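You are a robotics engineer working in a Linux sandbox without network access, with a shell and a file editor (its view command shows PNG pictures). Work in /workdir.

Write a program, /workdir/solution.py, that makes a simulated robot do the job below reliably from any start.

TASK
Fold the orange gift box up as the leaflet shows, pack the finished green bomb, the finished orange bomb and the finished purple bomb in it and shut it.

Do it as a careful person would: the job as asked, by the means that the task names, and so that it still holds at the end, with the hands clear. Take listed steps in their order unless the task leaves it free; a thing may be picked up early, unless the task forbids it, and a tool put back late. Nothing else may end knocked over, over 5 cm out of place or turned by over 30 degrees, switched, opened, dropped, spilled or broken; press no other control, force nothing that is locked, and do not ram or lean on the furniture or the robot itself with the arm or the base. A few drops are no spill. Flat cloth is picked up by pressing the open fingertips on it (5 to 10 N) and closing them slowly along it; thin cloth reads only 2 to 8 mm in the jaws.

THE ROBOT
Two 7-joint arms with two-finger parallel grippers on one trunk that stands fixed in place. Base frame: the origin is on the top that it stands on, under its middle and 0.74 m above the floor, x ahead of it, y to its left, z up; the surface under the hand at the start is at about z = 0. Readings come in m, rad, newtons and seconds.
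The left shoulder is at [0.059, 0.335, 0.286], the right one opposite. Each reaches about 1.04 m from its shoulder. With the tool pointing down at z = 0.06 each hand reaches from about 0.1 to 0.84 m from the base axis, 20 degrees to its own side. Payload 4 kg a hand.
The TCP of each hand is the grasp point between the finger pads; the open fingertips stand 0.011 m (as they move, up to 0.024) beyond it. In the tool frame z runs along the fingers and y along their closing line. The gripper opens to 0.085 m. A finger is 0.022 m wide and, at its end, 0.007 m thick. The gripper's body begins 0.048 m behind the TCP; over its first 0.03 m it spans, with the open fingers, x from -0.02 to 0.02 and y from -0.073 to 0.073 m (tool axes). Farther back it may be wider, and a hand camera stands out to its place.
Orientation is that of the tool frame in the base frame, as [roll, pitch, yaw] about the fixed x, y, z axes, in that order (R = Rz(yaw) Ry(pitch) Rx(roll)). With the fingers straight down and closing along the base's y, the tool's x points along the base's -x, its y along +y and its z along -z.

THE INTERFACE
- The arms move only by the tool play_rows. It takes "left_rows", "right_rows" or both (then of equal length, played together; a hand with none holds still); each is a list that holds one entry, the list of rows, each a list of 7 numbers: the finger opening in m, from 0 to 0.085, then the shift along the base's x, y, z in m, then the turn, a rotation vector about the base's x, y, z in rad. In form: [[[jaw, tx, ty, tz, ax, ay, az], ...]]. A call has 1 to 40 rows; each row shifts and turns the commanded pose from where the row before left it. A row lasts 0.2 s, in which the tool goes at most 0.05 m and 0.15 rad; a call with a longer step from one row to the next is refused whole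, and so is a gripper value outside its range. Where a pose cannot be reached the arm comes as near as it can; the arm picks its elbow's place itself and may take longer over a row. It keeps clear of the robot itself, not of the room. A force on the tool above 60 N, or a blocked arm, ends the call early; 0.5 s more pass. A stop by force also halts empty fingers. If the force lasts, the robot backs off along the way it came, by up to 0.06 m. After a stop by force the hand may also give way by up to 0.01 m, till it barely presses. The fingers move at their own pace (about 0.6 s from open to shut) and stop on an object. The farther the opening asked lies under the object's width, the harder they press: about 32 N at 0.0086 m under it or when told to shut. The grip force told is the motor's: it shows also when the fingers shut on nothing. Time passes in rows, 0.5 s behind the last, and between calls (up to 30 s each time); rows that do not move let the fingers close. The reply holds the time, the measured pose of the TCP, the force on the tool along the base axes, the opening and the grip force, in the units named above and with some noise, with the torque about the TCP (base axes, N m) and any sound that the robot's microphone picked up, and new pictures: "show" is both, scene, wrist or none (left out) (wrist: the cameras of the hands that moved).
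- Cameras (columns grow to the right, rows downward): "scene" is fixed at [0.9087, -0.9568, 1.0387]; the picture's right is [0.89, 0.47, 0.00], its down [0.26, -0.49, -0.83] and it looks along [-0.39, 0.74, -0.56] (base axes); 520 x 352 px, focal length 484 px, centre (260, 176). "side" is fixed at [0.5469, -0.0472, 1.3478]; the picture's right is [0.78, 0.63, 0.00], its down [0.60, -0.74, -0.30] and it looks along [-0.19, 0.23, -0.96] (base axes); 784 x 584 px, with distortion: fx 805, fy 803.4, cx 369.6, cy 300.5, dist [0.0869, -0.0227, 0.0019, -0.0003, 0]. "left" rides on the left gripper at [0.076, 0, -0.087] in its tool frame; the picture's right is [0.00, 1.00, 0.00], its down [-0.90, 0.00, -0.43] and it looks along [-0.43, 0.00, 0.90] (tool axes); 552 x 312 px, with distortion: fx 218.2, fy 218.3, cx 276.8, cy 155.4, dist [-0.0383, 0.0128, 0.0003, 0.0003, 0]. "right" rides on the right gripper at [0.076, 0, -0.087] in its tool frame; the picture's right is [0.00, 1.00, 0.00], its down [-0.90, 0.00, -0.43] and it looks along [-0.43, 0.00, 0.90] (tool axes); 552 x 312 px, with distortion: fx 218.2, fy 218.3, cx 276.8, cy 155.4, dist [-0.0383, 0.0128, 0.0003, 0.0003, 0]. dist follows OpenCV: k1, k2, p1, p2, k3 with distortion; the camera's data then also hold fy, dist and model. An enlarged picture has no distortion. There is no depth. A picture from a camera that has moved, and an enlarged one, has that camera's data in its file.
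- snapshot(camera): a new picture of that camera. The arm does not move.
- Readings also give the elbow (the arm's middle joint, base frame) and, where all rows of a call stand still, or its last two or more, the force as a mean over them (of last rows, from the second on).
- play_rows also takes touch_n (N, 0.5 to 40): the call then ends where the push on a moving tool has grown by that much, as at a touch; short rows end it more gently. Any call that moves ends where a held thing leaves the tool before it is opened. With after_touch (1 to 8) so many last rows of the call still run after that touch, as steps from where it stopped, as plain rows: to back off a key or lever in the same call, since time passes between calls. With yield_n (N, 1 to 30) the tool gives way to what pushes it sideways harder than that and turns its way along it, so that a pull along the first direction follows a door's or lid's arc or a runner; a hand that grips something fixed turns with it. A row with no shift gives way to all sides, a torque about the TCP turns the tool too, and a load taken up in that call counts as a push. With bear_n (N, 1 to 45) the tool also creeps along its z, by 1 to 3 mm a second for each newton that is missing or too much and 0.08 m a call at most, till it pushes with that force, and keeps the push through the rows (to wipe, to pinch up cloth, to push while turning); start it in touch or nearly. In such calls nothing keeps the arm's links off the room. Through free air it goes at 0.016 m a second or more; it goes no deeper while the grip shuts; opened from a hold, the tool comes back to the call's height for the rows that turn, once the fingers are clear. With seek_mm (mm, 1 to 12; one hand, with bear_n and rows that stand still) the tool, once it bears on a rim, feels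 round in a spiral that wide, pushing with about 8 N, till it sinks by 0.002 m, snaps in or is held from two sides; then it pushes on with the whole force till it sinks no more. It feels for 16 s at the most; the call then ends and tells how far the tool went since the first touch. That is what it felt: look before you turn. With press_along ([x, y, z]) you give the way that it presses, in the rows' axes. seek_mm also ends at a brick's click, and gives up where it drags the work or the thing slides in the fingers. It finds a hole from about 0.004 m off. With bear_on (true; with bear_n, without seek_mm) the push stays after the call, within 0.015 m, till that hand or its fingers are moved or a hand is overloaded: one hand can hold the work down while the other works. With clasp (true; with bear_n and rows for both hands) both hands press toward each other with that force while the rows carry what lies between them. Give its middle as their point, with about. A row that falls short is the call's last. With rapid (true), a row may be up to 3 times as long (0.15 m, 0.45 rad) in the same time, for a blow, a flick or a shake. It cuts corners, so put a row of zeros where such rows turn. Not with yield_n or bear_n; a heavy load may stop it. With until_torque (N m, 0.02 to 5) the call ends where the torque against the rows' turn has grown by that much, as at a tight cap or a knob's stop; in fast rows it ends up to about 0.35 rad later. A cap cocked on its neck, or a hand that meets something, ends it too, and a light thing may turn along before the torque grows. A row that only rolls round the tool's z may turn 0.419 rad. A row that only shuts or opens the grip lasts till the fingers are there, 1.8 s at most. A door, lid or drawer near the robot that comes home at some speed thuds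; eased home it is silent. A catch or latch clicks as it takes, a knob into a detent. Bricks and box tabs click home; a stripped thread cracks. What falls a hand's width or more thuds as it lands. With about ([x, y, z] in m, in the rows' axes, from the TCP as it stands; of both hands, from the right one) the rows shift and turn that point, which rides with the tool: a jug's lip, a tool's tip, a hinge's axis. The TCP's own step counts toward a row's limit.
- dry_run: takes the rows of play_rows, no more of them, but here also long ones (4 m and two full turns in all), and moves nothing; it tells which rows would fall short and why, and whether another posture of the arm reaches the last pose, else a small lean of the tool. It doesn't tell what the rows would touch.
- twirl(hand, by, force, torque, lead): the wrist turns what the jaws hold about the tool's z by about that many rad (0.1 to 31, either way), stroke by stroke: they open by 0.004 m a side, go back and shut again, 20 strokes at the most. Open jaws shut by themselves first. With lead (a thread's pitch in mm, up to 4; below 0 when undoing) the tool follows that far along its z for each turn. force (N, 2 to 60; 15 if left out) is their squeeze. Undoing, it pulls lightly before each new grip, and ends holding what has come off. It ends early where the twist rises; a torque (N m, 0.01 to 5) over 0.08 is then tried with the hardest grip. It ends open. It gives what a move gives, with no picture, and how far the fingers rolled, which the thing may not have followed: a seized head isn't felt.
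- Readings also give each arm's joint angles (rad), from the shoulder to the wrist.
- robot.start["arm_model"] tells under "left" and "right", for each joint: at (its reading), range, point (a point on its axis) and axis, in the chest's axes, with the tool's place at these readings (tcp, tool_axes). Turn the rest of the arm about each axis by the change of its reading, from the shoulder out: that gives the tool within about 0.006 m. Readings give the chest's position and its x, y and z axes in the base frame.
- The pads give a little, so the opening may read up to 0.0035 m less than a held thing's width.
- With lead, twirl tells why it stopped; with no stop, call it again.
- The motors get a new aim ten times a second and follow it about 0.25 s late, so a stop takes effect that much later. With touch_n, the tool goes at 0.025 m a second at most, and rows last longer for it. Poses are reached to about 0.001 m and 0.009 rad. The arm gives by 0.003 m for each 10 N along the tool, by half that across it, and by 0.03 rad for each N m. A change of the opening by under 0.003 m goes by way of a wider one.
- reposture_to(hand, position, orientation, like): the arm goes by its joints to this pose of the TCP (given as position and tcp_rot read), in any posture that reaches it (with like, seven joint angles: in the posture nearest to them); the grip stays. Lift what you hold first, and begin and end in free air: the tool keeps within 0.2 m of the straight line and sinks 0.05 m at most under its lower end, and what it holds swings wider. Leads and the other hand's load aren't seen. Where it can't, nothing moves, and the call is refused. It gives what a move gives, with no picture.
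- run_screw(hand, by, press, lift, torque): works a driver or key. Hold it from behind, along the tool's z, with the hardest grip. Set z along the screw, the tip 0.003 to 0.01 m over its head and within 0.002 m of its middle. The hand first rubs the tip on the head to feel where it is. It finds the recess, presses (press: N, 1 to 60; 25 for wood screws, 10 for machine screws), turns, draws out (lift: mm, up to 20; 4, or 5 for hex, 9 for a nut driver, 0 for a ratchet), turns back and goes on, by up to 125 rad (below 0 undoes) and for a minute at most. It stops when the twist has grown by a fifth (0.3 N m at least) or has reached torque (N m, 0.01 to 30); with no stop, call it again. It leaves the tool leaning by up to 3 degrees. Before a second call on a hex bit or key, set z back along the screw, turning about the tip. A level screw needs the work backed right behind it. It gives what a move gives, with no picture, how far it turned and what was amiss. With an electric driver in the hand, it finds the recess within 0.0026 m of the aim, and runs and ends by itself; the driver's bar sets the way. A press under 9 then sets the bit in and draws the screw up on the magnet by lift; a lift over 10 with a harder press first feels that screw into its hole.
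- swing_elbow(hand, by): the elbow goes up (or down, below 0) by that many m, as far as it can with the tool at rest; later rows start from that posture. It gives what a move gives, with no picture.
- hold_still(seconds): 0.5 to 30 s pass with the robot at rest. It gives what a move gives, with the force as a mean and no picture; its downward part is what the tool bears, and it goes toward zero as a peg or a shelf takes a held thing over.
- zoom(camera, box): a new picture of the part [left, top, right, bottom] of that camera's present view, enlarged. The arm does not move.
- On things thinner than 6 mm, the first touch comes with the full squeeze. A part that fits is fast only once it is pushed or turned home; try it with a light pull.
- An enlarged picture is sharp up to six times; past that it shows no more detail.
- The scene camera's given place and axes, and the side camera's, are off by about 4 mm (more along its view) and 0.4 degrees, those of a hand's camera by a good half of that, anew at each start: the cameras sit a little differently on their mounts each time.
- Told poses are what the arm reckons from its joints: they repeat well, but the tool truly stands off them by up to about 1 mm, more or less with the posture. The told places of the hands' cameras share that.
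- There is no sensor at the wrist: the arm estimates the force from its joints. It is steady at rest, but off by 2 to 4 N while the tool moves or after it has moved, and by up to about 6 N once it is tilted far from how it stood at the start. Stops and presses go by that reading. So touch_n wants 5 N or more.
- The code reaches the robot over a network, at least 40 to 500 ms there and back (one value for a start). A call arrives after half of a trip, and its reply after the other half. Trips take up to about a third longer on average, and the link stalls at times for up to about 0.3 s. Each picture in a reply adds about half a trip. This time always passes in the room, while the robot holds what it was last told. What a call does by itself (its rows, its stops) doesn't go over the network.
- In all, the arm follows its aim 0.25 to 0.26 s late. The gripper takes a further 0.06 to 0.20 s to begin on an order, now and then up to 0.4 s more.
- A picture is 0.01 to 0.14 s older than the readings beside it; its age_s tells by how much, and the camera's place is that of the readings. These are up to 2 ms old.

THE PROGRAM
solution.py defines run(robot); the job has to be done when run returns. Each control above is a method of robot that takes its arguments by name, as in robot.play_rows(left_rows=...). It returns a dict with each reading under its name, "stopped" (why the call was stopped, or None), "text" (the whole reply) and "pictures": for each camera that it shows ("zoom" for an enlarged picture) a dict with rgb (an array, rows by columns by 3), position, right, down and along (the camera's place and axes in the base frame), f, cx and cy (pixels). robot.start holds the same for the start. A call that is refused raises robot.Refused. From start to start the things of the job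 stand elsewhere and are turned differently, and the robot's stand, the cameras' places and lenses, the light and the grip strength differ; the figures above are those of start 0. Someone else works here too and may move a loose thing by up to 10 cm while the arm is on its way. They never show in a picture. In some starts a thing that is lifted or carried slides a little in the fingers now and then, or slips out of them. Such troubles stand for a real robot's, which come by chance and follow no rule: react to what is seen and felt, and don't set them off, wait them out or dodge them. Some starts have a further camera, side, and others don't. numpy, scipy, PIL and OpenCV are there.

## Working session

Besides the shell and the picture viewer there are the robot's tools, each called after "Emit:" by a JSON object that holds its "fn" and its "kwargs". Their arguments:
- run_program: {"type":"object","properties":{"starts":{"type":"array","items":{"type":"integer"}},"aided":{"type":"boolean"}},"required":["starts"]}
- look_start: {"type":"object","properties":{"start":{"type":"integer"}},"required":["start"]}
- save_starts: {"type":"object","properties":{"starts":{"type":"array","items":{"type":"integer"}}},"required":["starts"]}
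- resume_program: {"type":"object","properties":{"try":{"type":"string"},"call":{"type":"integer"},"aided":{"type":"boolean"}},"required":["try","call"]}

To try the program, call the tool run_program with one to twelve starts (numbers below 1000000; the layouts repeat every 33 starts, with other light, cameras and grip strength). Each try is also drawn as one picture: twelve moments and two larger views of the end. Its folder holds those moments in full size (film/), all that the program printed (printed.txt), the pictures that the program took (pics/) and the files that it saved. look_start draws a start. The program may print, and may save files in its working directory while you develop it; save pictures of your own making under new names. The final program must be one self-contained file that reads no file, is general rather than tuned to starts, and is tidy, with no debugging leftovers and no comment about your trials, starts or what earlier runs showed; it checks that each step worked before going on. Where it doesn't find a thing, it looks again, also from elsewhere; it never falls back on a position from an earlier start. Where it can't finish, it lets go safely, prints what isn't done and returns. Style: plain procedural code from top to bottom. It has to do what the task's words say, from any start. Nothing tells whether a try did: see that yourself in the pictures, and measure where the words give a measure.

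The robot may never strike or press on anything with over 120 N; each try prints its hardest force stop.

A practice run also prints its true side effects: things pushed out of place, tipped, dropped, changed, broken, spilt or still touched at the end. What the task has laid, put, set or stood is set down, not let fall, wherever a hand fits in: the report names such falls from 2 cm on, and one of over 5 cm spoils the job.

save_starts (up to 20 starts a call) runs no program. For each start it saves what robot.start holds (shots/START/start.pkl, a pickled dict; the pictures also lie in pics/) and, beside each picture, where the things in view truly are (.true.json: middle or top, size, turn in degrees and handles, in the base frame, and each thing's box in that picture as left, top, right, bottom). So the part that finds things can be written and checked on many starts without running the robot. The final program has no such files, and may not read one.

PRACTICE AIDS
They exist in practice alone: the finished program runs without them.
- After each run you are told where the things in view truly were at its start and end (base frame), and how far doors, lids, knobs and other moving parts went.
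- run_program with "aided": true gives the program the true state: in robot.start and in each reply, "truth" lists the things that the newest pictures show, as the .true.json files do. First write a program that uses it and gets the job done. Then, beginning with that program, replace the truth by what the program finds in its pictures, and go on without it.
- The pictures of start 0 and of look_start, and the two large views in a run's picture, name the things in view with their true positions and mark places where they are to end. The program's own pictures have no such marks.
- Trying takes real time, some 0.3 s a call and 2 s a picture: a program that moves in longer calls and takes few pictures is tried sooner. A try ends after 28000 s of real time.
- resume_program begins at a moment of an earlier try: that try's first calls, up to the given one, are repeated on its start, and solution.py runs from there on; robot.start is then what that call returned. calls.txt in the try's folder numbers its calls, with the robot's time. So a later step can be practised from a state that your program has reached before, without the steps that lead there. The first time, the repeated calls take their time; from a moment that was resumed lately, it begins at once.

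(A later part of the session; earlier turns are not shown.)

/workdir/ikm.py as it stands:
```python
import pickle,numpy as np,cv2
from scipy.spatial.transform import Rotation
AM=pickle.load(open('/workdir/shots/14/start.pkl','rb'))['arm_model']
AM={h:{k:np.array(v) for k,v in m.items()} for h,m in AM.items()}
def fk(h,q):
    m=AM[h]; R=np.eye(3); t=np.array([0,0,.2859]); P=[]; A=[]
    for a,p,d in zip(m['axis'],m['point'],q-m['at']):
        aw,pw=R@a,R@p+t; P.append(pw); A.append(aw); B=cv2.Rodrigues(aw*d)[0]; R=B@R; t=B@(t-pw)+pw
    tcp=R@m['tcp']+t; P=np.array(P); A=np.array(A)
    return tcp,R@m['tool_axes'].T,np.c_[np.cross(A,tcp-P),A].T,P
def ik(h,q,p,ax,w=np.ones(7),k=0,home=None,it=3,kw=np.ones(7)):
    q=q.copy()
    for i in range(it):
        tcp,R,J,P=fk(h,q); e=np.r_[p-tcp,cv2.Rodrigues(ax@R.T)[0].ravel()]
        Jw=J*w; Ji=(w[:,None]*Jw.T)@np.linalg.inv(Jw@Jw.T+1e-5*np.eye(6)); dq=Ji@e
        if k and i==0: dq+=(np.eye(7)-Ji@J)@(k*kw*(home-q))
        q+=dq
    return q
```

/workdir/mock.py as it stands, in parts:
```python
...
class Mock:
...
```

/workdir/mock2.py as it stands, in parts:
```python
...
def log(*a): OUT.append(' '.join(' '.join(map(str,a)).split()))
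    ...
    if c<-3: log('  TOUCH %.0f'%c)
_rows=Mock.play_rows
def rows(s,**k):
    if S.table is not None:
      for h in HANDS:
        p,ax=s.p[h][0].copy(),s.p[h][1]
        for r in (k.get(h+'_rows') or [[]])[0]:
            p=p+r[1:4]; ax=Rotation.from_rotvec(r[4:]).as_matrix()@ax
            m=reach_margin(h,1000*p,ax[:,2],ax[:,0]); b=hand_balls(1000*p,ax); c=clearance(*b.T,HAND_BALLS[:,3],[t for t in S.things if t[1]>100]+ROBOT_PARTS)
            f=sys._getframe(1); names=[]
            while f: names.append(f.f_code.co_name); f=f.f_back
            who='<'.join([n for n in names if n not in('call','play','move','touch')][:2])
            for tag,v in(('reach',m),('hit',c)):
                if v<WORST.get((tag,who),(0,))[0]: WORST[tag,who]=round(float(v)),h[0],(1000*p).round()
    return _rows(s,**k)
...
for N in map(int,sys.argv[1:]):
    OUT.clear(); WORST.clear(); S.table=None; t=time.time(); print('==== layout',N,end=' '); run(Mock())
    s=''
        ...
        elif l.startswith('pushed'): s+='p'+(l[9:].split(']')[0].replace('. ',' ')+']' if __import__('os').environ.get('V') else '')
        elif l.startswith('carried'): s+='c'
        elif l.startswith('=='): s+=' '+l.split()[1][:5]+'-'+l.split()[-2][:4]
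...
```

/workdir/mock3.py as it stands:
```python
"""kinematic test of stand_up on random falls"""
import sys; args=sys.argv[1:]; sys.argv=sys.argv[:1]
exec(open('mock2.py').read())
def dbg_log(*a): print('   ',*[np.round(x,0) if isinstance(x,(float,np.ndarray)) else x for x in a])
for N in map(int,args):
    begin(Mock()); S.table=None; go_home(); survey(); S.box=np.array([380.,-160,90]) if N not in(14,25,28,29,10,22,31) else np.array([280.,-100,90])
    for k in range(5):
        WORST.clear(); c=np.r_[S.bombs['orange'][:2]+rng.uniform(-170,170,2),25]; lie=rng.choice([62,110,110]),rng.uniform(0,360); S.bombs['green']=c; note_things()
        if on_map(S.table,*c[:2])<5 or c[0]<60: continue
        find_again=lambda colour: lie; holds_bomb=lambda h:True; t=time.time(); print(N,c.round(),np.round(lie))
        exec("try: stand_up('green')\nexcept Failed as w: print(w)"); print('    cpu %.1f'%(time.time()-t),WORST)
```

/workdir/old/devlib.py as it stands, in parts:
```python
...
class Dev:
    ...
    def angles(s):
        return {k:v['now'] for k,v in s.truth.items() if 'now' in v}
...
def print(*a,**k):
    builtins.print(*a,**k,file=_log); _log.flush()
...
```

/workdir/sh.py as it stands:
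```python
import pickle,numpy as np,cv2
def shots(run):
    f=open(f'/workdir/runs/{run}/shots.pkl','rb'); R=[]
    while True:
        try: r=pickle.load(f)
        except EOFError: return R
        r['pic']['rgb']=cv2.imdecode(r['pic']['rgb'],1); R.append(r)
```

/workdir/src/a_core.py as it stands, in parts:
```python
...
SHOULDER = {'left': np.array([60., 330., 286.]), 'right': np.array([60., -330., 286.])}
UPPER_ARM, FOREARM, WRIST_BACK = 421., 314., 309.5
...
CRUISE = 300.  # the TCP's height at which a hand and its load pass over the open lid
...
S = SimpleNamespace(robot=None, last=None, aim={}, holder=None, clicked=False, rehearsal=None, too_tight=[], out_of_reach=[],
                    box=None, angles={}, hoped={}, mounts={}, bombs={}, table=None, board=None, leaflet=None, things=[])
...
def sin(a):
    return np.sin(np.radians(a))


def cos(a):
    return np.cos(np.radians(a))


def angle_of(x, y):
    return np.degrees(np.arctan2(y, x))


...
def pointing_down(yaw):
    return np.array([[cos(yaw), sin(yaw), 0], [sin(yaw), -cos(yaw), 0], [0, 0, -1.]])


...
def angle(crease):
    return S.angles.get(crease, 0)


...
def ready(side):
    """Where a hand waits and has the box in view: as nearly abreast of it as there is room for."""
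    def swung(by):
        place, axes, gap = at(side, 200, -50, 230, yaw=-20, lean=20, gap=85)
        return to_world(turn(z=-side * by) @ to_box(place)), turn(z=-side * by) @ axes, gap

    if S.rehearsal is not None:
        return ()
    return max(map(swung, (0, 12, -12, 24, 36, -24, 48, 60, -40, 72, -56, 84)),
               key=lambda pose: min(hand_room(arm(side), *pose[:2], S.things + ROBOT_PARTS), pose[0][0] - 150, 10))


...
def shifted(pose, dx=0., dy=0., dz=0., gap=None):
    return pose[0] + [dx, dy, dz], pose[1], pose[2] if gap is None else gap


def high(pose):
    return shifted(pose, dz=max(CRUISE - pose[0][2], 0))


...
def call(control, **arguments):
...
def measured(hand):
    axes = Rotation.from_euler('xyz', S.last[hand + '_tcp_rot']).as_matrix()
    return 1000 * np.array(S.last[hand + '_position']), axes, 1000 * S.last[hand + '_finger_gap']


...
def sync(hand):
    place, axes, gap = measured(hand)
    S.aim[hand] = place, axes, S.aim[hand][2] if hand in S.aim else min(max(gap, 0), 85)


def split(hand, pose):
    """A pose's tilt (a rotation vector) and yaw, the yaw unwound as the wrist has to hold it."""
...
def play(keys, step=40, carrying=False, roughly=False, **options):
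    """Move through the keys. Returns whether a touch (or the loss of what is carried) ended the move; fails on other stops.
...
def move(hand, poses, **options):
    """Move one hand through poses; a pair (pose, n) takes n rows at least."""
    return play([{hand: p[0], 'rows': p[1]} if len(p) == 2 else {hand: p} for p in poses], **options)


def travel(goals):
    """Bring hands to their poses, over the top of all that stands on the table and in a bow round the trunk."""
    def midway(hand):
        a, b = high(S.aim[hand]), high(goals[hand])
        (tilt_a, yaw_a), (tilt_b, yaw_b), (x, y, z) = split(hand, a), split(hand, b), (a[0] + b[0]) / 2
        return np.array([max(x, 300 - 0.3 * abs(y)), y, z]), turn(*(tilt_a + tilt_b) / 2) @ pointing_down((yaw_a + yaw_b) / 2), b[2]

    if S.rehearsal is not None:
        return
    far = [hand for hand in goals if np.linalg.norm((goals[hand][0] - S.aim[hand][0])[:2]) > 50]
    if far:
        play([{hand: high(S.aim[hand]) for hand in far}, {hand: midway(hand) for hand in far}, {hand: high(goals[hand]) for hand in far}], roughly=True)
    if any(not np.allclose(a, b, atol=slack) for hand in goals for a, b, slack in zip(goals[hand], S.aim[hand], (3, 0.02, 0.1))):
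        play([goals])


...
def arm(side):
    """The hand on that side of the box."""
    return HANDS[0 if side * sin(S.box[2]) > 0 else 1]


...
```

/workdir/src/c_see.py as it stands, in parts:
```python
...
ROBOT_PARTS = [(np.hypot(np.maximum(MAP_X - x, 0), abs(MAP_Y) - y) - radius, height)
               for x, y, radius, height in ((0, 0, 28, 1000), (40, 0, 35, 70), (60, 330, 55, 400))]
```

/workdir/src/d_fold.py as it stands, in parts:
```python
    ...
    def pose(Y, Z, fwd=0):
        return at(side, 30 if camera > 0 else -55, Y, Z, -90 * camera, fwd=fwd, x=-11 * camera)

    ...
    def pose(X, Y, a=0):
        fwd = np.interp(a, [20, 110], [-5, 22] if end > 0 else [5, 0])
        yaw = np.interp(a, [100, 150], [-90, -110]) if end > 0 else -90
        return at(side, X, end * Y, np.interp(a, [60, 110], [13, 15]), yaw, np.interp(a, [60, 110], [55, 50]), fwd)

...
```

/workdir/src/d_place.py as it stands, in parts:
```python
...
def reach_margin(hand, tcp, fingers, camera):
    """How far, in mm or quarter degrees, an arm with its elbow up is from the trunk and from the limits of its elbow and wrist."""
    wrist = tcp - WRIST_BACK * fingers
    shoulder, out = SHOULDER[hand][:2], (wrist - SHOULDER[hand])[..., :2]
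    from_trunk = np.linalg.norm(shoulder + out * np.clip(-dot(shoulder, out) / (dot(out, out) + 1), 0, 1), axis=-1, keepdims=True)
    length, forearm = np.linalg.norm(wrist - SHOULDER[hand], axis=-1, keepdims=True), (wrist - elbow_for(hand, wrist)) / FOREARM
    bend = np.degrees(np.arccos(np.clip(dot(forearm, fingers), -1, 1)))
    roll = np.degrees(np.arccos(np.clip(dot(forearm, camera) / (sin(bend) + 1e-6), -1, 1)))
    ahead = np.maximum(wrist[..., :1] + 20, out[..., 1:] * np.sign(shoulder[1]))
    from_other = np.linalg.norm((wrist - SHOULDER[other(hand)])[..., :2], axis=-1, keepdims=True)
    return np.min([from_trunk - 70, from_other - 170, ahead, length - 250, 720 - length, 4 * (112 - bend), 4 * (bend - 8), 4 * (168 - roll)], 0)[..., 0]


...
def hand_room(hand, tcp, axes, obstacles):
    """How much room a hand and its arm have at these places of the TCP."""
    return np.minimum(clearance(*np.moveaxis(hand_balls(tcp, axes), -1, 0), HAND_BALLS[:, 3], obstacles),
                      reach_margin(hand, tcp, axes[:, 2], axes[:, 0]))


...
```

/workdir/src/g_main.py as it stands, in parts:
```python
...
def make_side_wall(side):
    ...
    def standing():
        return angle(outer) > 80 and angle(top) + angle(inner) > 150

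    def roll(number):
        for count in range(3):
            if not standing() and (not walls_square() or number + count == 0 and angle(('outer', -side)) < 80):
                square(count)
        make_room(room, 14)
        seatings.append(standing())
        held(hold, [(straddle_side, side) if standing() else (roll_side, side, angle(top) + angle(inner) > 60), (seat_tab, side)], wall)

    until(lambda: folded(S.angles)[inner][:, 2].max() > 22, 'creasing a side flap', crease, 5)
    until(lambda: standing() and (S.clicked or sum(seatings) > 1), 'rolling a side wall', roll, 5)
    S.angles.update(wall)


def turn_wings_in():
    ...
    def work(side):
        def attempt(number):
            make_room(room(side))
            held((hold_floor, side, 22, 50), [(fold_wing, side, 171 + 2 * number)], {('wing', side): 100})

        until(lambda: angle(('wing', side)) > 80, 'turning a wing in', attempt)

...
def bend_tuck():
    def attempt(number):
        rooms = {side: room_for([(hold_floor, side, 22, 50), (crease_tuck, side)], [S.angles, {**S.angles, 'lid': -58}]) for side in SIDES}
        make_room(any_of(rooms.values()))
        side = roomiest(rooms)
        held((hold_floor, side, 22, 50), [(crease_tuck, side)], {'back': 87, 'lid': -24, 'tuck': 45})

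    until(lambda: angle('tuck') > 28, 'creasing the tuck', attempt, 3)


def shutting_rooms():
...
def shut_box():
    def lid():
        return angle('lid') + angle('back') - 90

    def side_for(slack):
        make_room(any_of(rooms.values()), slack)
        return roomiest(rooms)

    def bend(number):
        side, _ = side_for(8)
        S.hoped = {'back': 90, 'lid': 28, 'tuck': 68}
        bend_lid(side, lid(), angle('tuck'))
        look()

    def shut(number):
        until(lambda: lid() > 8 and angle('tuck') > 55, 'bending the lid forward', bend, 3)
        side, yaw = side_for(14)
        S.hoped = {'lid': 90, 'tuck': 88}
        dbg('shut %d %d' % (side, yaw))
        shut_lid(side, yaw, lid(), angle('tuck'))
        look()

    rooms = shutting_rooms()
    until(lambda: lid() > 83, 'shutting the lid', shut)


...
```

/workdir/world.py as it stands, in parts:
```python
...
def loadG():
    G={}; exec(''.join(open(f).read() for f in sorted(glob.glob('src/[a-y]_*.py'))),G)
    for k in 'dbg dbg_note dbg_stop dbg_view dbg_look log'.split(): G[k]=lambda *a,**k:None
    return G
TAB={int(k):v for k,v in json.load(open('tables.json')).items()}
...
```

```bash
cd /workdir && python3 - <<'E'
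s=open('mock2.py').read()
s=s.replace("_rows=Mock.play_rows\n","""from ikm import fk,ik
Q={}
_rep=Mock.reposture_to
def rep(s,hand,position,like,**k):
    Q[hand]=ik(hand,np.array(like),np.array(position),pointing_down(0),it=20); return _rep(s,hand,position)
Mock.reposture_to=rep
def swing(s,hand,by):
    q=Q[hand]; p,ax=s.p[hand][:2]; z0=fk(hand,q)[3][3][2]
    for i in range(200):
        J,P=fk(hand,q)[2:]; n=np.linalg.svd(J)[2][-1]; a,b=[fk(hand,q+k*.02*n)[3][3][2] for k in(1,-1)]
        if max(a,b)<=P[3][2] or P[3][2]-z0>by: break
        q=ik(hand,q+(1 if a>b else -1)*.02*n,p,ax,it=1)
    Q[hand]=q; return s.reply()
Mock.swing_elbow=swing
_reply=Mock.reply
def reply(s,stopped=None):
    r=_reply(s,stopped)
    for h in Q: r[h+'_elbow']=fk(h,Q[h])[3][3]; r[h+'_joint angles']=Q[h]
    return r
Mock.reply=reply
LIM=np.radians([175,126,175,145,175,117,175])
_rows=Mock.play_rows
""")
s=s.replace("""            for tag,v in(('reach',m),('hit',c)):""","""            Q[h]=ik(h,Q[h],p,ax,it=2); el=1000*fk(h,Q[h])[3][3]; a,e=world.TAB[N][:2]; a=round(a/45)*45
            wall=el[0]*cos(a)+el[1]*sin(a)-(e-800)-50; jl=np.degrees((LIM-abs(Q[h])))
            for tag,v in(('reach',m),('hit',c),('WALL',wall),('q%d'%(jl.argmin()+1),jl.min())):""")
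s=s.replace("OUT.clear(); WORST","OUT.clear(); Q.clear(); WORST")
open('mock3.py','w').write(s)
E
python3 -c "
import world;print({k:v for k,v in sorted(world.TAB.items())})"; (python3 mock3.py 14 25 > /tmp/a.txt 2>&1 & python3 mock3.py 28 29 > /tmp/b.txt 2>&1; wait); cat /tmp/a.txt /tmp/b.txt
```

```text
{0: [-1.0, 472, -408, 692], 1: [0.0, 476, -696, 404], 2: [0, 432, -660], 3: [0.0, 512, -648, 452], 4: [0.0, 476, -708, 392], 5: [0.0, 472, -404, 696], 6: [-1.0, 468, -696, 404], 7: [0.0, 472, -696, 404], 8: [0.0, 476, -700, 400], 9: [0.0, 480, -700, 400], 10: [0.0, 376, -716, 384], 11: [0.0, 424, -660, 440], 12: [0.0, 476, -696, 404], 13: [0.0, 476, -604, 496], 14: [-45.0, 372, -508, 592], 15: [1.0, 416, -712, 388], 16: [0.0, 432, -660, 440], 17: [0.0, 472, -700, 400], 18: [0, 730, -500], 19: [0.0, 472, -700, 400], 20: [0.0, 420, -660, 440], 21: [0.0, 476, -404, 696], 22: [0.0, 372, -704, 396], 23: [0, 476, -404], 24: [0.0, 472, -708, 392], 25: [-45.0, 368, -504, 596], 26: [0.0, 424, -556, 544], 27: [0.0, 412, -712, 388], 28: [-45, 372, -505], 29: [-45, 372, -505], 30: [0, 730, -520], 31: [-1.0, 372, -712, 388], 32: [0.0, 528, -596, 504]}
==== layout 14 The box is folded, packed and shut.
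  room -28, 12 at [ 285 -214 52] pppppp creas-fron creas-back (back wall (175, 38, 30) -1 [1, -1]) stand-wall
  room -8, 3 at [ 252.5 -228 56.5] p stand-wall
  room -10, 25 at [230 177 78] cc turni-ears
  room -205, 25 at [267.5 58 115 ] c turni-ears creas-side rolli-side
  room -130, 25 at [ 272.5 -128 89.5] c creas-side rolli-side turni-wing
  room -68, 24 at [ 302.5 -118 81 ] c turni-wing creas-the
  room -81, 24 at [317.5 46 126.5] cc (grip green left 0 -4) packi-gree (grip orange left 0 -4) packi-oran (grip purple left 0 36) packi-purp bendi-lid shutt-the
  cpu 51 clock 1105 
  ! q6 travel<park (-14, 'r', array([ 330., -511.,  324.])) 
  ! q6 travel<views_from_above (-14, 'r', array([ 330., -511.,  324.])) 
  ! q7 carry<carry_into (-13, 'l', array([301., 107.,  68.])) 
  ! WALL travel<make_room (-30, 'l', array([237., 239., 300.])) 
  ! WALL bend_lid<bend (-3, 'l', array([236., 239., 243.]))
==== layout 25 The box is folded, packed and shut.
  room -42, 15 at [ 290 -220 56.5] ppppppppppppppppppppp creas-fron creas-back (back wall (175, 38, 30) -1 [1, -1]) stand-wall
  room -28, 26 at [ 250 -188 89.5]  stand-wall
  room -31, 25 at [215 237 82.5] ccc turni-ears
  room -92, 26 at [217.5 58 122 ] c turni-ears creas-side rolli-side
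  room -180, 24 at [ 225 -169 88] c creas-side rolli-side
  room -13, 25 at [ 245 -189 90.5] c turni-wing
  room -89, 25 at [ 270 -178 78] c turni-wing creas-the
  room -63, 24 at [275 -72 -57.5] cc (grip green left 0 -28) packi-gree (grip orange left 0 -108) packi-oran (grip purple left 0 -148) packi-purp bendi-lid shutt-the
  cpu 56 clock 1441 
  ! WALL travel<park (-35, 'l', array([320., 492., 318.])) 
  ! WALL travel<views_from_above (-34, 'l', array([330., 511., 324.])) 
  ! WALL travel<make_room (-76, 'l', array([195., 266., 300.])) 
  ! WALL fold_ears<held (-136, 'l', array([260., 434.,  60.])) 
  ! WALL fold_ear<fold_ears (-214, 'l', array([130., 406.,  27.])) 
  ! WALL hold_down<hold_floor (-38, 'l', array([202., 255., 235.])) 
  ! WALL let_go<held (-70, 'l', array([195., 266., 240.])) 
  ! WALL travel<carry (-78, 'l', array([195., 266., 300.])) 
  ! q7 carry<carry_into (-4, 'l', array([ 296., -159.,   71.])) 
  ! q3 hold_down<hold_floor (-6, 'r', array([ 265., -199.,    8.])) 
  ! q3 let_go<held (-6, 'r', array([ 265., -199.,   15.])) 
  ! q1 let_go<held (-18, 'r', array([ 277., -387.,  240.])) 
  ! q1 hold_down<hold_floor (-15, 'r', array([ 282., -375.,  235.])) 
  ! q1 travel<park (-32, 'r', array([ 330., -512.,  324.])) 
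  ! q1 travel<views_from_above (-32, 'r', array([ 330., -512.,  324.])) 
  ! q3 travel<views_from_above (-23, 'r', array([ 332., -224.,  390.])) 
  ! q3 travel<park (-18, 'r', array([ 300., -120.,  390.])) 
  ! q3 travel<make_room (-22, 'r', array([ 333., -227.,  379.])) 
  ! q1 travel<make_room (-20, 'r', array([ 342., -270.,  240.])) 
  ! q1 bend_lid<bend (-20, 'r', array([ 342., -270.,  240.])) 
  ! q3 bend_lid<bend (-8, 'r', array([391., -99.,  54.])) 
  ! q1 shut_lid<shut (-20, 'r', array([ 346., -266.,  237.])) 
  ! q3 shut_lid<shut (-8, 'r', array([391., -99.,  54.]))
==== layout 28 The box is folded, packed and shut.
  room -61, 25 at [ 335 -166 71] pppppppppppppp creas-fron creas-back (back wall (215, 25, 30) -1 [1, -1]) stand-wall
  room -14, 26 at [ 310 -134 89.5] p stand-wall turni-ears
  room -114, 26 at [ 270 -194 66.5] c turni-ears creas-side rolli-side
  room -87, 25 at [355 -80 90.5] c creas-side rolli-side turni-wing
  room 6, 26 at [357.5 -80 88 ] c turni-wing creas-the
  room -55, 25 at [360 6 110.5] cc (grip green left 10 0) packi-gree (grip orange left 0 0) packi-oran (grip purple left 0 20) packi-purp bendi-lid shutt-the
  cpu 54 clock 1244 
  ! q3 hold_down<hold_back_wall (-5, 'l', array([ 236., -156.,   10.])) 
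  ! q3 let_go<held (-118, 'l', array([306.,  43., 106.])) 
  ! q3 hold_down<hold_side_flap (-14, 'l', array([306.,  49.,  67.])) 
  ! q3 travel<push_blank (-6, 'l', array([465.,  40., 287.])) 
  ! q3 push_blank<push_blank (-6, 'l', array([465.,  40., 280.])) 
  ! q3 travel<views_from_above (-151, 'l', array([300., 312., 390.])) 
  ! q3 travel<make_room (-126, 'l', array([336., 214., 300.])) 
  ! q3 hold_down<hold_floor (-107, 'l', array([359.,  54., 235.])) 
  ! q1 fold_ears<held (-29, 'r', array([ 336., -338.,   60.])) 
  ! q1 fold_ear<fold_ears (-49, 'r', array([ 211., -335.,   27.])) 
  ! q3 travel<carry (-151, 'l', array([300., 312., 390.])) 
  ! q3 carry<carry_into (-108, 'l', array([212., 105., 223.])) 
  ! q3 fold_ears<held (-112, 'l', array([366.,  -9., 125.])) 
  ! q3 fold_ear<fold_ears (-109, 'l', array([357.,  -8., 101.])) 
  ! q1 let_go<held (-22, 'r', array([ 235., -401.,  240.])) 
  ! q1 hold_down<hold_floor (-19, 'r', array([ 242., -390.,  236.])) 
  ! q3 lift_edge<crease_side (-105, 'l', array([397.,  42., 124.])) 
  ! q3 crease_side<held (-108, 'l', array([399.,  47., 154.])) 
  ! q3 square_front_wall<held (-109, 'l', array([427., -57., 125.])) 
  ! q3 square_back_wall<held (-95, 'l', array([397., -27., 240.])) 
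  ! q3 roll_side<held (-97, 'l', array([388.,  43., 161.])) 
  ! q3 seat_tab<held (-96, 'l', array([392., -40., 226.])) 
  ! q1 travel<park (-28, 'r', array([ 330., -512.,  324.])) 
  ! q1 travel<views_from_above (-28, 'r', array([ 330., -512.,  324.])) 
  ! q1 lift_edge<crease_side (-9, 'r', array([ 379., -347.,   25.])) 
  ! q1 crease_side<held (-10, 'r', array([ 379., -351.,  122.])) 
  ! q1 roll_side<held (-15, 'r', array([ 366., -181.,   77.])) 
  ! q1 fold_wing<held (-28, 'r', array([ 266., -294.,  127.])) 
  ! q3 fold_wing<held (-108, 'l', array([382., 137., 135.])) 
  ! q3 crease_tuck<held (-104, 'l', array([375., 126., 293.])) 
  ! q3 travel<park (-13, 'r', array([300.,  12., 390.])) 
  ! q3 travel<pick_up (-126, 'l', array([336., 214., 300.])) 
  ! q3 pick_up<pack (-122, 'l', array([314., 305., 257.])) 
  ! q3 close_on_bomb<pick_up (-97, 'l', array([315., 305.,  53.])) 
  ! q3 carry_to<put_in (-125, 'l', array([315., 305., 300.])) 
  ! q3 put_in<pack (-84, 'l', array([365.,  24., 155.])) 
  ! q3 pack<attempt (-87, 'l', array([405.,  23., 225.])) 
  ! q3 bend_lid<bend (-116, 'l', array([333., 212., 255.])) 
  ! q1 bend_lid<bend (-47, 'r', array([ 336., -167.,  164.])) 
  ! q3 shut_lid<shut (-115, 'l', array([336., 214., 240.])) 
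  ! q1 shut_lid<shut (-48, 'r', array([ 336., -167.,  164.]))
==== layout 29 The box is folded, packed and shut.
  room -24, 23 at [ 312.5 -192 62 ] pppp creas-fron creas-back (back wall (175, 38, 30) -1 [1, -1]) stand-wall
  room -19, 26 at [ 277.5 -166 89.5] p stand-wall turni-ears
  room -112, 17 at [ 255 -223 65] c turni-ears
  room 10, 25 at [ 245 -203 89.5] c creas-side rolli-side
  room -43, 25 at [340 -92 95] c creas-side rolli-side turni-wing
  room -43, 25 at [345 -91 86.5] c turni-wing creas-the
  room -66, 24 at [317.5 49 126.5] cc (grip green left 10 -4) packi-gree (grip orange left 0 -4) packi-oran (grip purple left 0 36) packi-purp bendi-lid shutt-the
  cpu 43 clock 1052 
  ! q7 square_back_wall<held (0, 'l', array([191., -68., 135.])) 
  ! q1 fold_wing<held (-15, 'r', array([ 268., -313.,  127.])) 
  ! q3 hold_down<hold_floor (-6, 'r', array([ 346., -113.,   20.])) 
  ! q3 let_go<held (-6, 'r', array([ 343., -113.,   15.])) 
  ! q1 let_go<held (-4, 'r', array([ 382., -297.,  240.])) 
  ! q1 hold_down<hold_floor (-1, 'r', array([ 386., -284.,  235.])) 
  ! q1 travel<park (-64, 'r', array([ 330., -511.,  324.])) 
  ! q1 travel<views_from_above (-64, 'r', array([ 330., -511.,  324.])) 
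  ! q3 travel<views_from_above (-66, 'r', array([380., -99., 390.])) 
  ! q3 travel<park (-42, 'r', array([ 442., -191.,  306.])) 
  ! q3 travel<make_room (-66, 'r', array([380., -99., 390.])) 
  ! WALL travel<make_room (-3, 'l', array([237., 242., 300.])) 
  ! WALL travel<pick_up (-3, 'l', array([237., 242., 300.])) 
  ! q3 bend_lid<bend (-82, 'r', array([ 342., -124.,  164.])) 
  ! q3 shut_lid<shut (-82, 'r', array([ 342., -124.,  164.]))
```

```bash
cd /workdir && cat > dr1.py <<'E'
import glob,numpy as np,world
from sh import shots
G=world.loadG(); S=G['S']
np.set_printoptions(precision=0,suppress=True,linewidth=220)
for d in sorted(glob.glob('runs/065_*')):
    R=shots(d[5:]); 
    for h in ('left','right'):
        q=np.degrees([r['last'][h+'_joint angles'] for r in R]); dr=[]
        for r in R:
            S.last=r['last']; p,ax,_=G['measured'](h); dr.append(np.linalg.norm(1000*np.array(S.last[h+'_elbow'])-G['elbow_for'](h,p-309.5*ax[:,2])))
        dr=np.array(dr)
        print(d[9:],h[0],'q1',q[:,0].min().round(),q[:,0].max().round(),'q3',q[:,2].min().round(),q[:,2].max().round(),'|q3|>60: %.2f'%(abs(q[:,2])>60).mean(),'drift med %.0f 90%% %.0f max %.0f'%(np.median(dr),np.percentile(dr,90),dr.max()))
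E
python3 dr1.py; grep -h "elbow" runs/065_*/log.txt | cut -c1-220 | head -20; grep -h -i "reposture" -A0 runs/065_start179/calls.txt | cut -c1-250 | head
```

```text
start165 l q1 -50.0 54.0 q3 -32.0 31.0 |q3|>60: 0.00 drift med 17 90% 38 max 65
start165 r q1 -8.0 51.0 q3 -26.0 28.0 |q3|>60: 0.00 drift med 9 90% 33 max 105
start173 l q1 -21.0 63.0 q3 -20.0 22.0 |q3|>60: 0.00 drift med 10 90% 30 max 56
start173 r q1 -79.0 59.0 q3 -71.0 26.0 |q3|>60: 0.02 drift med 29 90% 54 max 174
start175 l q1 21.0 57.0 q3 -27.0 -0.0 |q3|>60: 0.00 drift med 40 90% 50 max 101
start175 r q1 -46.0 107.0 q3 -12.0 144.0 |q3|>60: 0.37 drift med 35 90% 113 max 143
start177 l q1 -49.0 68.0 q3 -74.0 25.0 |q3|>60: 0.08 drift med 8 90% 70 max 151
start177 r q1 -26.0 60.0 q3 -23.0 32.0 |q3|>60: 0.00 drift med 17 90% 38 max 51
start179 l q1 -85.0 49.0 q3 -116.0 26.0 |q3|>60: 0.01 drift med 27 90% 77 max 282
start179 r q1 -54.0 135.0 q3 -56.0 84.0 |q3|>60: 0.06 drift med 18 90% 98 max 155
start182 l q1 3.0 67.0 q3 -25.0 13.0 |q3|>60: 0.00 drift med 14 90% 31 max 101
start182 r q1 -34.0 37.0 q3 -21.0 50.0 |q3|>60: 0.00 drift med 24 90% 41 max 93
start183 l q1 -120.0 167.0 q3 -73.0 153.0 |q3|>60: 0.37 drift med 33 90% 145 max 224
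start183 r q1 16.0 103.0 q3 -30.0 131.0 |q3|>60: 0.28 drift med 37 90% 166 max 289
start189 l q1 -28.0 47.0 q3 -40.0 28.0 |q3|>60: 0.00 drift med 12 90% 34 max 143
start189 r q1 -23.0 60.0 q3 -29.0 21.0 |q3|>60: 0.00 drift med 16 90% 29 max 81
start190 l q1 9.0 105.0 q3 -45.0 60.0 |q3|>60: 0.00 drift med 26 90% 131 max 152
start190 r q1 -65.0 53.0 q3 -39.0 18.0 |q3|>60: 0.00 drift med 10 90% 48 max 92
start191 l q1 -75.0 109.0 q3 -58.0 43.0 |q3|>60: 0.00 drift med 20 90% 104 max 287
start191 r q1 -149.0 58.0 q3 -111.0 47.0 |q3|>60: 0.10 drift med 19 90% 107 max 206
start193 l q1 -28.0 43.0 q3 -69.0 1.0 |q3|>60: 0.10 drift med 61 90% 109 max 152
start193 r q1 -59.0 43.0 q3 -37.0 74.0 |q3|>60: 0.05 drift med 11 90% 48 max 136
start194 l q1 -49.0 56.0 q3 -51.0 11.0 |q3|>60: 0.00 drift med 19 90% 56 max 180
start194 r q1 -56.0 44.0 q3 -57.0 21.0 |q3|>60: 0.00 drift med 13 90% 47 max 126
  elbow [36.2 59.8 -7.8] [21.2 34.7 -3. ] clock: 240.8
  elbow [ 70.6 115.6 -31.1] [33.6 56.5 -6.9] clock: 242.0
  elbow [-16.6 112.8 -21.5] [-10.8  65.8  -6.3] clock: 232.3
  elbow [-11.2  69.2  -7.9] [-7.3 34.5 -1. ] clock: 275.4
1 8.3 s reposture_to
2 16.1 s reposture_to
--
435 1239.5 s reposture_to
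436 1247.5 s reposture_to
```

```bash
cd /workdir && python3 - <<'E'
import re
def sub(f,a,b,n=1):
    s=open(f).read(); assert s.count(a)>=1,(f,a); open(f,'w').write(s.replace(a,b) if n==0 else s.replace(a,b,n))
# IK with limits for the mock
s=open('ikm.py').read()
if 'ikl' not in s:
    open('ikm.py','a').write('''LIM=np.radians([175,126,175,145,175,117,175])
def ikl(h,q,p,ax):
    n=ik(h,q,p,ax,it=2); bad=abs(n)>LIM; bad[3]=bad[5]=False
    if bad.any():
        q=np.where(bad,np.clip(n,-LIM,LIM),q); n=ik(h,q,p,ax,w=1.*~bad,it=3)
    return n
''')
sub('mock3.py','from ikm import fk,ik\n','from ikm import fk,ik,ikl\n')
sub('mock3.py','Q[h]=ik(h,Q[h],p,ax,it=2)','Q[h]=ikl(h,Q[h],p,ax)')
sub('mock3.py',"""def rep(s,hand,position,like,**k):
    Q[hand]=ik(hand,np.array(like),np.array(position),pointing_down(0),it=20); return _rep(s,hand,position)""",
"""def rep(s,hand,position,like,orientation,**k):
    ax=Rotation.from_euler('xyz',orientation).as_matrix(); q=np.array(like); p0,a0=fk(hand,q)[:2]; w=Rotation.from_matrix(ax@a0.T).as_rotvec()
    for t in np.linspace(0,1,12): q=ik(hand,q,p0+t*(np.array(position)-p0),Rotation.from_rotvec(t*w).as_matrix()@a0,k=.5,home=np.array(like))
    Q[hand]=q; s.p[hand][:2]=np.array(position),ax; s.t+=8; log('REP'); return s.reply()""")
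sub('mock3.py',"        elif l.startswith('carried')","        elif l=='REP': s+='R'\n        elif l.startswith('carried')")
sub('mock3.py',"wall=el[0]*cos(a)+el[1]*sin(a)-(e-800)-50; jl=np.degrees((LIM-abs(Q[h])))","wall=el[0]*cos(a)+el[1]*sin(a)-(e-800)-50 if N not in(18,30) else 9; jl=np.degrees((LIM-abs(Q[h])))+5; jl[5]+=12")
# B
sub('src/g_main.py',"        return angle(outer) > 80 and angle(top) + angle(inner) > 150","        return angle(outer) > 80")
sub('src/g_main.py',"(seat_tab, side)], wall)\n","(seat_tab, side)], wall)\n        S.angles.update(wall if standing() else {})\n")
sub('src/g_main.py',"'rolling a side wall', roll, 5)\n    S.angles.update(wall)\n","'rolling a side wall', roll, 5)\n")
sub('src/g_main.py',"angle(('wing', side)) > 80","angle(('wing', side)) > 72")
sub('src/g_main.py',"lid() > 83","lid() > 75")
sub('src/g_main.py',"'creasing the tuck', attempt, 3)\n","'creasing the tuck', attempt, 3)\n    S.angles['tuck'] = min(angle('tuck'), 52)\n")
# A
sub('src/d_place.py',"""    return np.min([from_trunk - 70, from_other - 170, ahead, length - 250,""","""    aslant = 10 + (np.linalg.norm(out, axis=-1, keepdims=True) - (wrist - SHOULDER[hand])[..., 2:] / 2) / 4
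    return np.min([from_trunk - 70, from_other - 170, ahead, aslant, length - 250,""")
sub('src/a_core.py',"key=lambda pose: min(hand_room(arm(side), *pose[:2], S.things + ROBOT_PARTS), pose[0][0] - 150, 10))",
"key=lambda pose: min(hand_room(arm(side), np.array([pose[0], high(pose)[0]]), pose[1], S.things + ROBOT_PARTS).min(), pose[0][0] - 150, 10))")
sub('src/a_core.py','''    if far:
        play([{hand: high(S.aim[hand]) for hand in far}, {''','''    for hand in far:
        untwist(hand)
    if far:
        play([{hand: high(S.aim[hand]) for hand in far}, {''')
sub('src/a_core.py','''def travel(goals):''','''def untwist(hand):
    """Bring an empty hand's arm back to its plain posture if the upper arm has twisted, as that lets the elbow swing out."""
    joints = S.last[hand + '_joint angles']
    if abs(joints[2]) < 0.9 or S.last[hand + '_grip_force'] > 1.5 and measured(hand)[2] > 40:
        return
    move(hand, [shifted(S.aim[hand], dz=max(CRUISE + 50 - S.aim[hand][0][2], 0))], roughly=True)
    place, axes, _ = measured(hand)
    heading = angle_of(*(place - WRIST_BACK * axes[:, 2] - SHOULDER[hand])[:2])
    try:
        call(S.robot.reposture_to, hand=hand, position=S.last[hand + '_position'], orientation=S.last[hand + '_tcp_rot'],
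             like=[np.radians(heading), 0., 0., joints[3], 0., abs(joints[5]), np.radians(heading - split(hand, S.aim[hand])[1])])
    except Failed as why:
        dbg_log('untwist refused', hand, why)
        return
    dbg_log('untwisted', hand, np.degrees(joints), np.degrees(S.last[hand + '_joint angles']))
    sync(hand)


def travel(goals):''')
E
python3 - <<'E'
import world,numpy as np
from ikm import *
G=world.loadG(); np.set_printoptions(precision=0,suppress=True)
for h in('left','right'):
  for q in ([0,.1,0,1.65,0,1.4,0],[.5,.1,0,1.65,0,1.4,0],[0,.1,0,1.65,0,1.4,.5]):
    p,ax,J,P=fk(h,np.array(q)); print(h,q,1000*p,G['split'](h,(1000*p,ax,0)),G['angle_of'](*(1000*P[5]-G['SHOULDER'][h])[:2]))
E
./mk.sh watch.py; (python3 mock3.py 14 25 > /tmp/a.txt 2>&1 & python3 mock3.py 28 29 > /tmp/b.txt 2>&1; wait); cat /tmp/a.txt /tmp/b.txt
```

```text
left [0, 0.1, 0, 1.65, 0, 1.4, 0] [409. 329. 339.] (array([0., 0., 0.]), np.float64(-0.002039256233633907)) -0.1987530132805948
left [0.5, 0.1, 0, 1.65, 0, 1.4, 0] [365. 162. 339.] (array([0., 0., 0.]), np.float64(-28.64992901277476)) -28.846642769821745
left [0, 0.1, 0, 1.65, 0, 1.4, 0.5] [409. 329. 339.] (array([0., 0., 0.]), np.float64(-28.649930892045006)) -0.1987530132805948
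right [0, 0.1, 0, 1.65, 0, 1.4, 0] [ 409. -329.  339.] (array([-0.,  0., -0.]), np.float64(-0.0062840129998574246)) 0.194146738054733
right [0.5, 0.1, 0, 1.65, 0, 1.4, 0] [ 365. -162.  339.] (array([-0.,  0., -0.]), np.float64(28.641605743541252)) 28.8420364945959
right [0, 0.1, 0, 1.65, 0, 1.4, 0.5] [ 409. -329.  339.] (array([-0.,  0., -0.]), np.float64(28.641623672333573)) 0.194146738054733
==== layout 14 The box is folded, packed and shut.
R
  room -28, 12 at [ 285 -214 52] pppppp creas-fron creas-back (back wall (175, 38, 30) -1 [1, -1])R stand-wall
  room -8, 3 at [ 252.5 -228 56.5] Rp stand-wall
  room -10, 25 at [230 177 78] cRc turni-ears
  room -205, 25 at [267.5 58 115 ] cR turni-ears creas-side rolli-side
  room -130, 25 at [ 272.5 -128 89.5] cR creas-side rolli-side turni-wing
  room -68, 24 at [ 302.5 -118 81 ] cR turni-wing creas-the
  room -81, 24 at [322.5 37 125 ] cc (grip green left 0 -5) packi-gree (grip orange left 0 -5) packi-oranR (grip purple left 0 35) packi-purp bendi-lid shutt-the
  cpu 52 clock 1178 
  ! reach travel<fold_back_wall (-1, 'r', array([ 217., -307.,  315.]))
==== layout 25 The box is folded, packed and shut.
R
  room -42, 15 at [ 290 -220 56.5] ppppppppRpppRpRRpppRpRppRppp creas-fron creas-back (back wall (175, 38, 30) -1 [1, -1])R stand-wall
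  room -28, 26 at [ 250 -188 89.5]  stand-wall
  room -31, 25 at [215 237 82.5] RcRRRcRc turni-ears
  room -92, 26 at [217.5 58 122 ] c turni-ears creas-side rolli-side
  room -180, 24 at [ 225 -169 88] cRR creas-side rolli-side
  room -13, 25 at [ 245 -189 90.5] cR turni-wing
  room -89, 25 at [ 270 -178 78] cR turni-wing creas-the
  room -63, 24 at [275 -72 -57.5] cRRc (grip green left 0 -28)R packi-greeR (grip orange left 0 -108) packi-oran (grip purple left 0 -148) packi-purpR bendi-lid shutt-the
  cpu 57 clock 1648 
  ! WALL fold_ear<fold_ears (-52, 'l', array([135., 444.,  27.]))
==== layout 28 The box is folded, packed and shut.
R
  room -61, 25 at [ 335 -166 71] ppppppRpRpRpRpRppRpRp creas-fron creas-back (back wall (215, 25, 30) -1 [1, -1])R stand-wall
  room -14, 26 at [ 310 -134 89.5] RpR stand-wall turni-ears
  room -114, 26 at [ 270 -194 66.5] c turni-ears creas-side rolli-side
  room -87, 25 at [355 -80 90.5] c creas-side rolli-side turni-wing
  room 6, 26 at [357.5 -80 88 ] c turni-wing creas-the
  room -55, 25 at [360 6 110.5] cRcR (grip green left 10 0) packi-gree (grip orange left 0 0) packi-oranR (grip purple left 0 20) packi-purp bendi-lid shutt-the
  cpu 56 clock 1373
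==== layout 29 The box is folded, packed and shut.
R
  room -24, 23 at [ 312.5 -192 62 ] ppppR creas-fron creas-back (back wall (175, 38, 30) -1 [1, -1])RR stand-wall
  room -19, 26 at [ 277.5 -166 89.5] Rp stand-wall turni-ears
  room -112, 17 at [ 255 -223 65] cR turni-ears
  room 10, 25 at [ 245 -203 89.5] c creas-side rolli-side
  room -43, 25 at [340 -92 95] cR creas-side rolli-side turni-wing
  room -43, 25 at [345 -91 86.5] cR turni-wing creas-the
  room -66, 23 at [332.5 25 122 ] cc (grip green left 10 -8) packi-gree (grip orange left 0 92) packi-oran (grip purple left 0 32) packi-purpR bendi-lid shutt-the
  cpu 44 clock 1134
```

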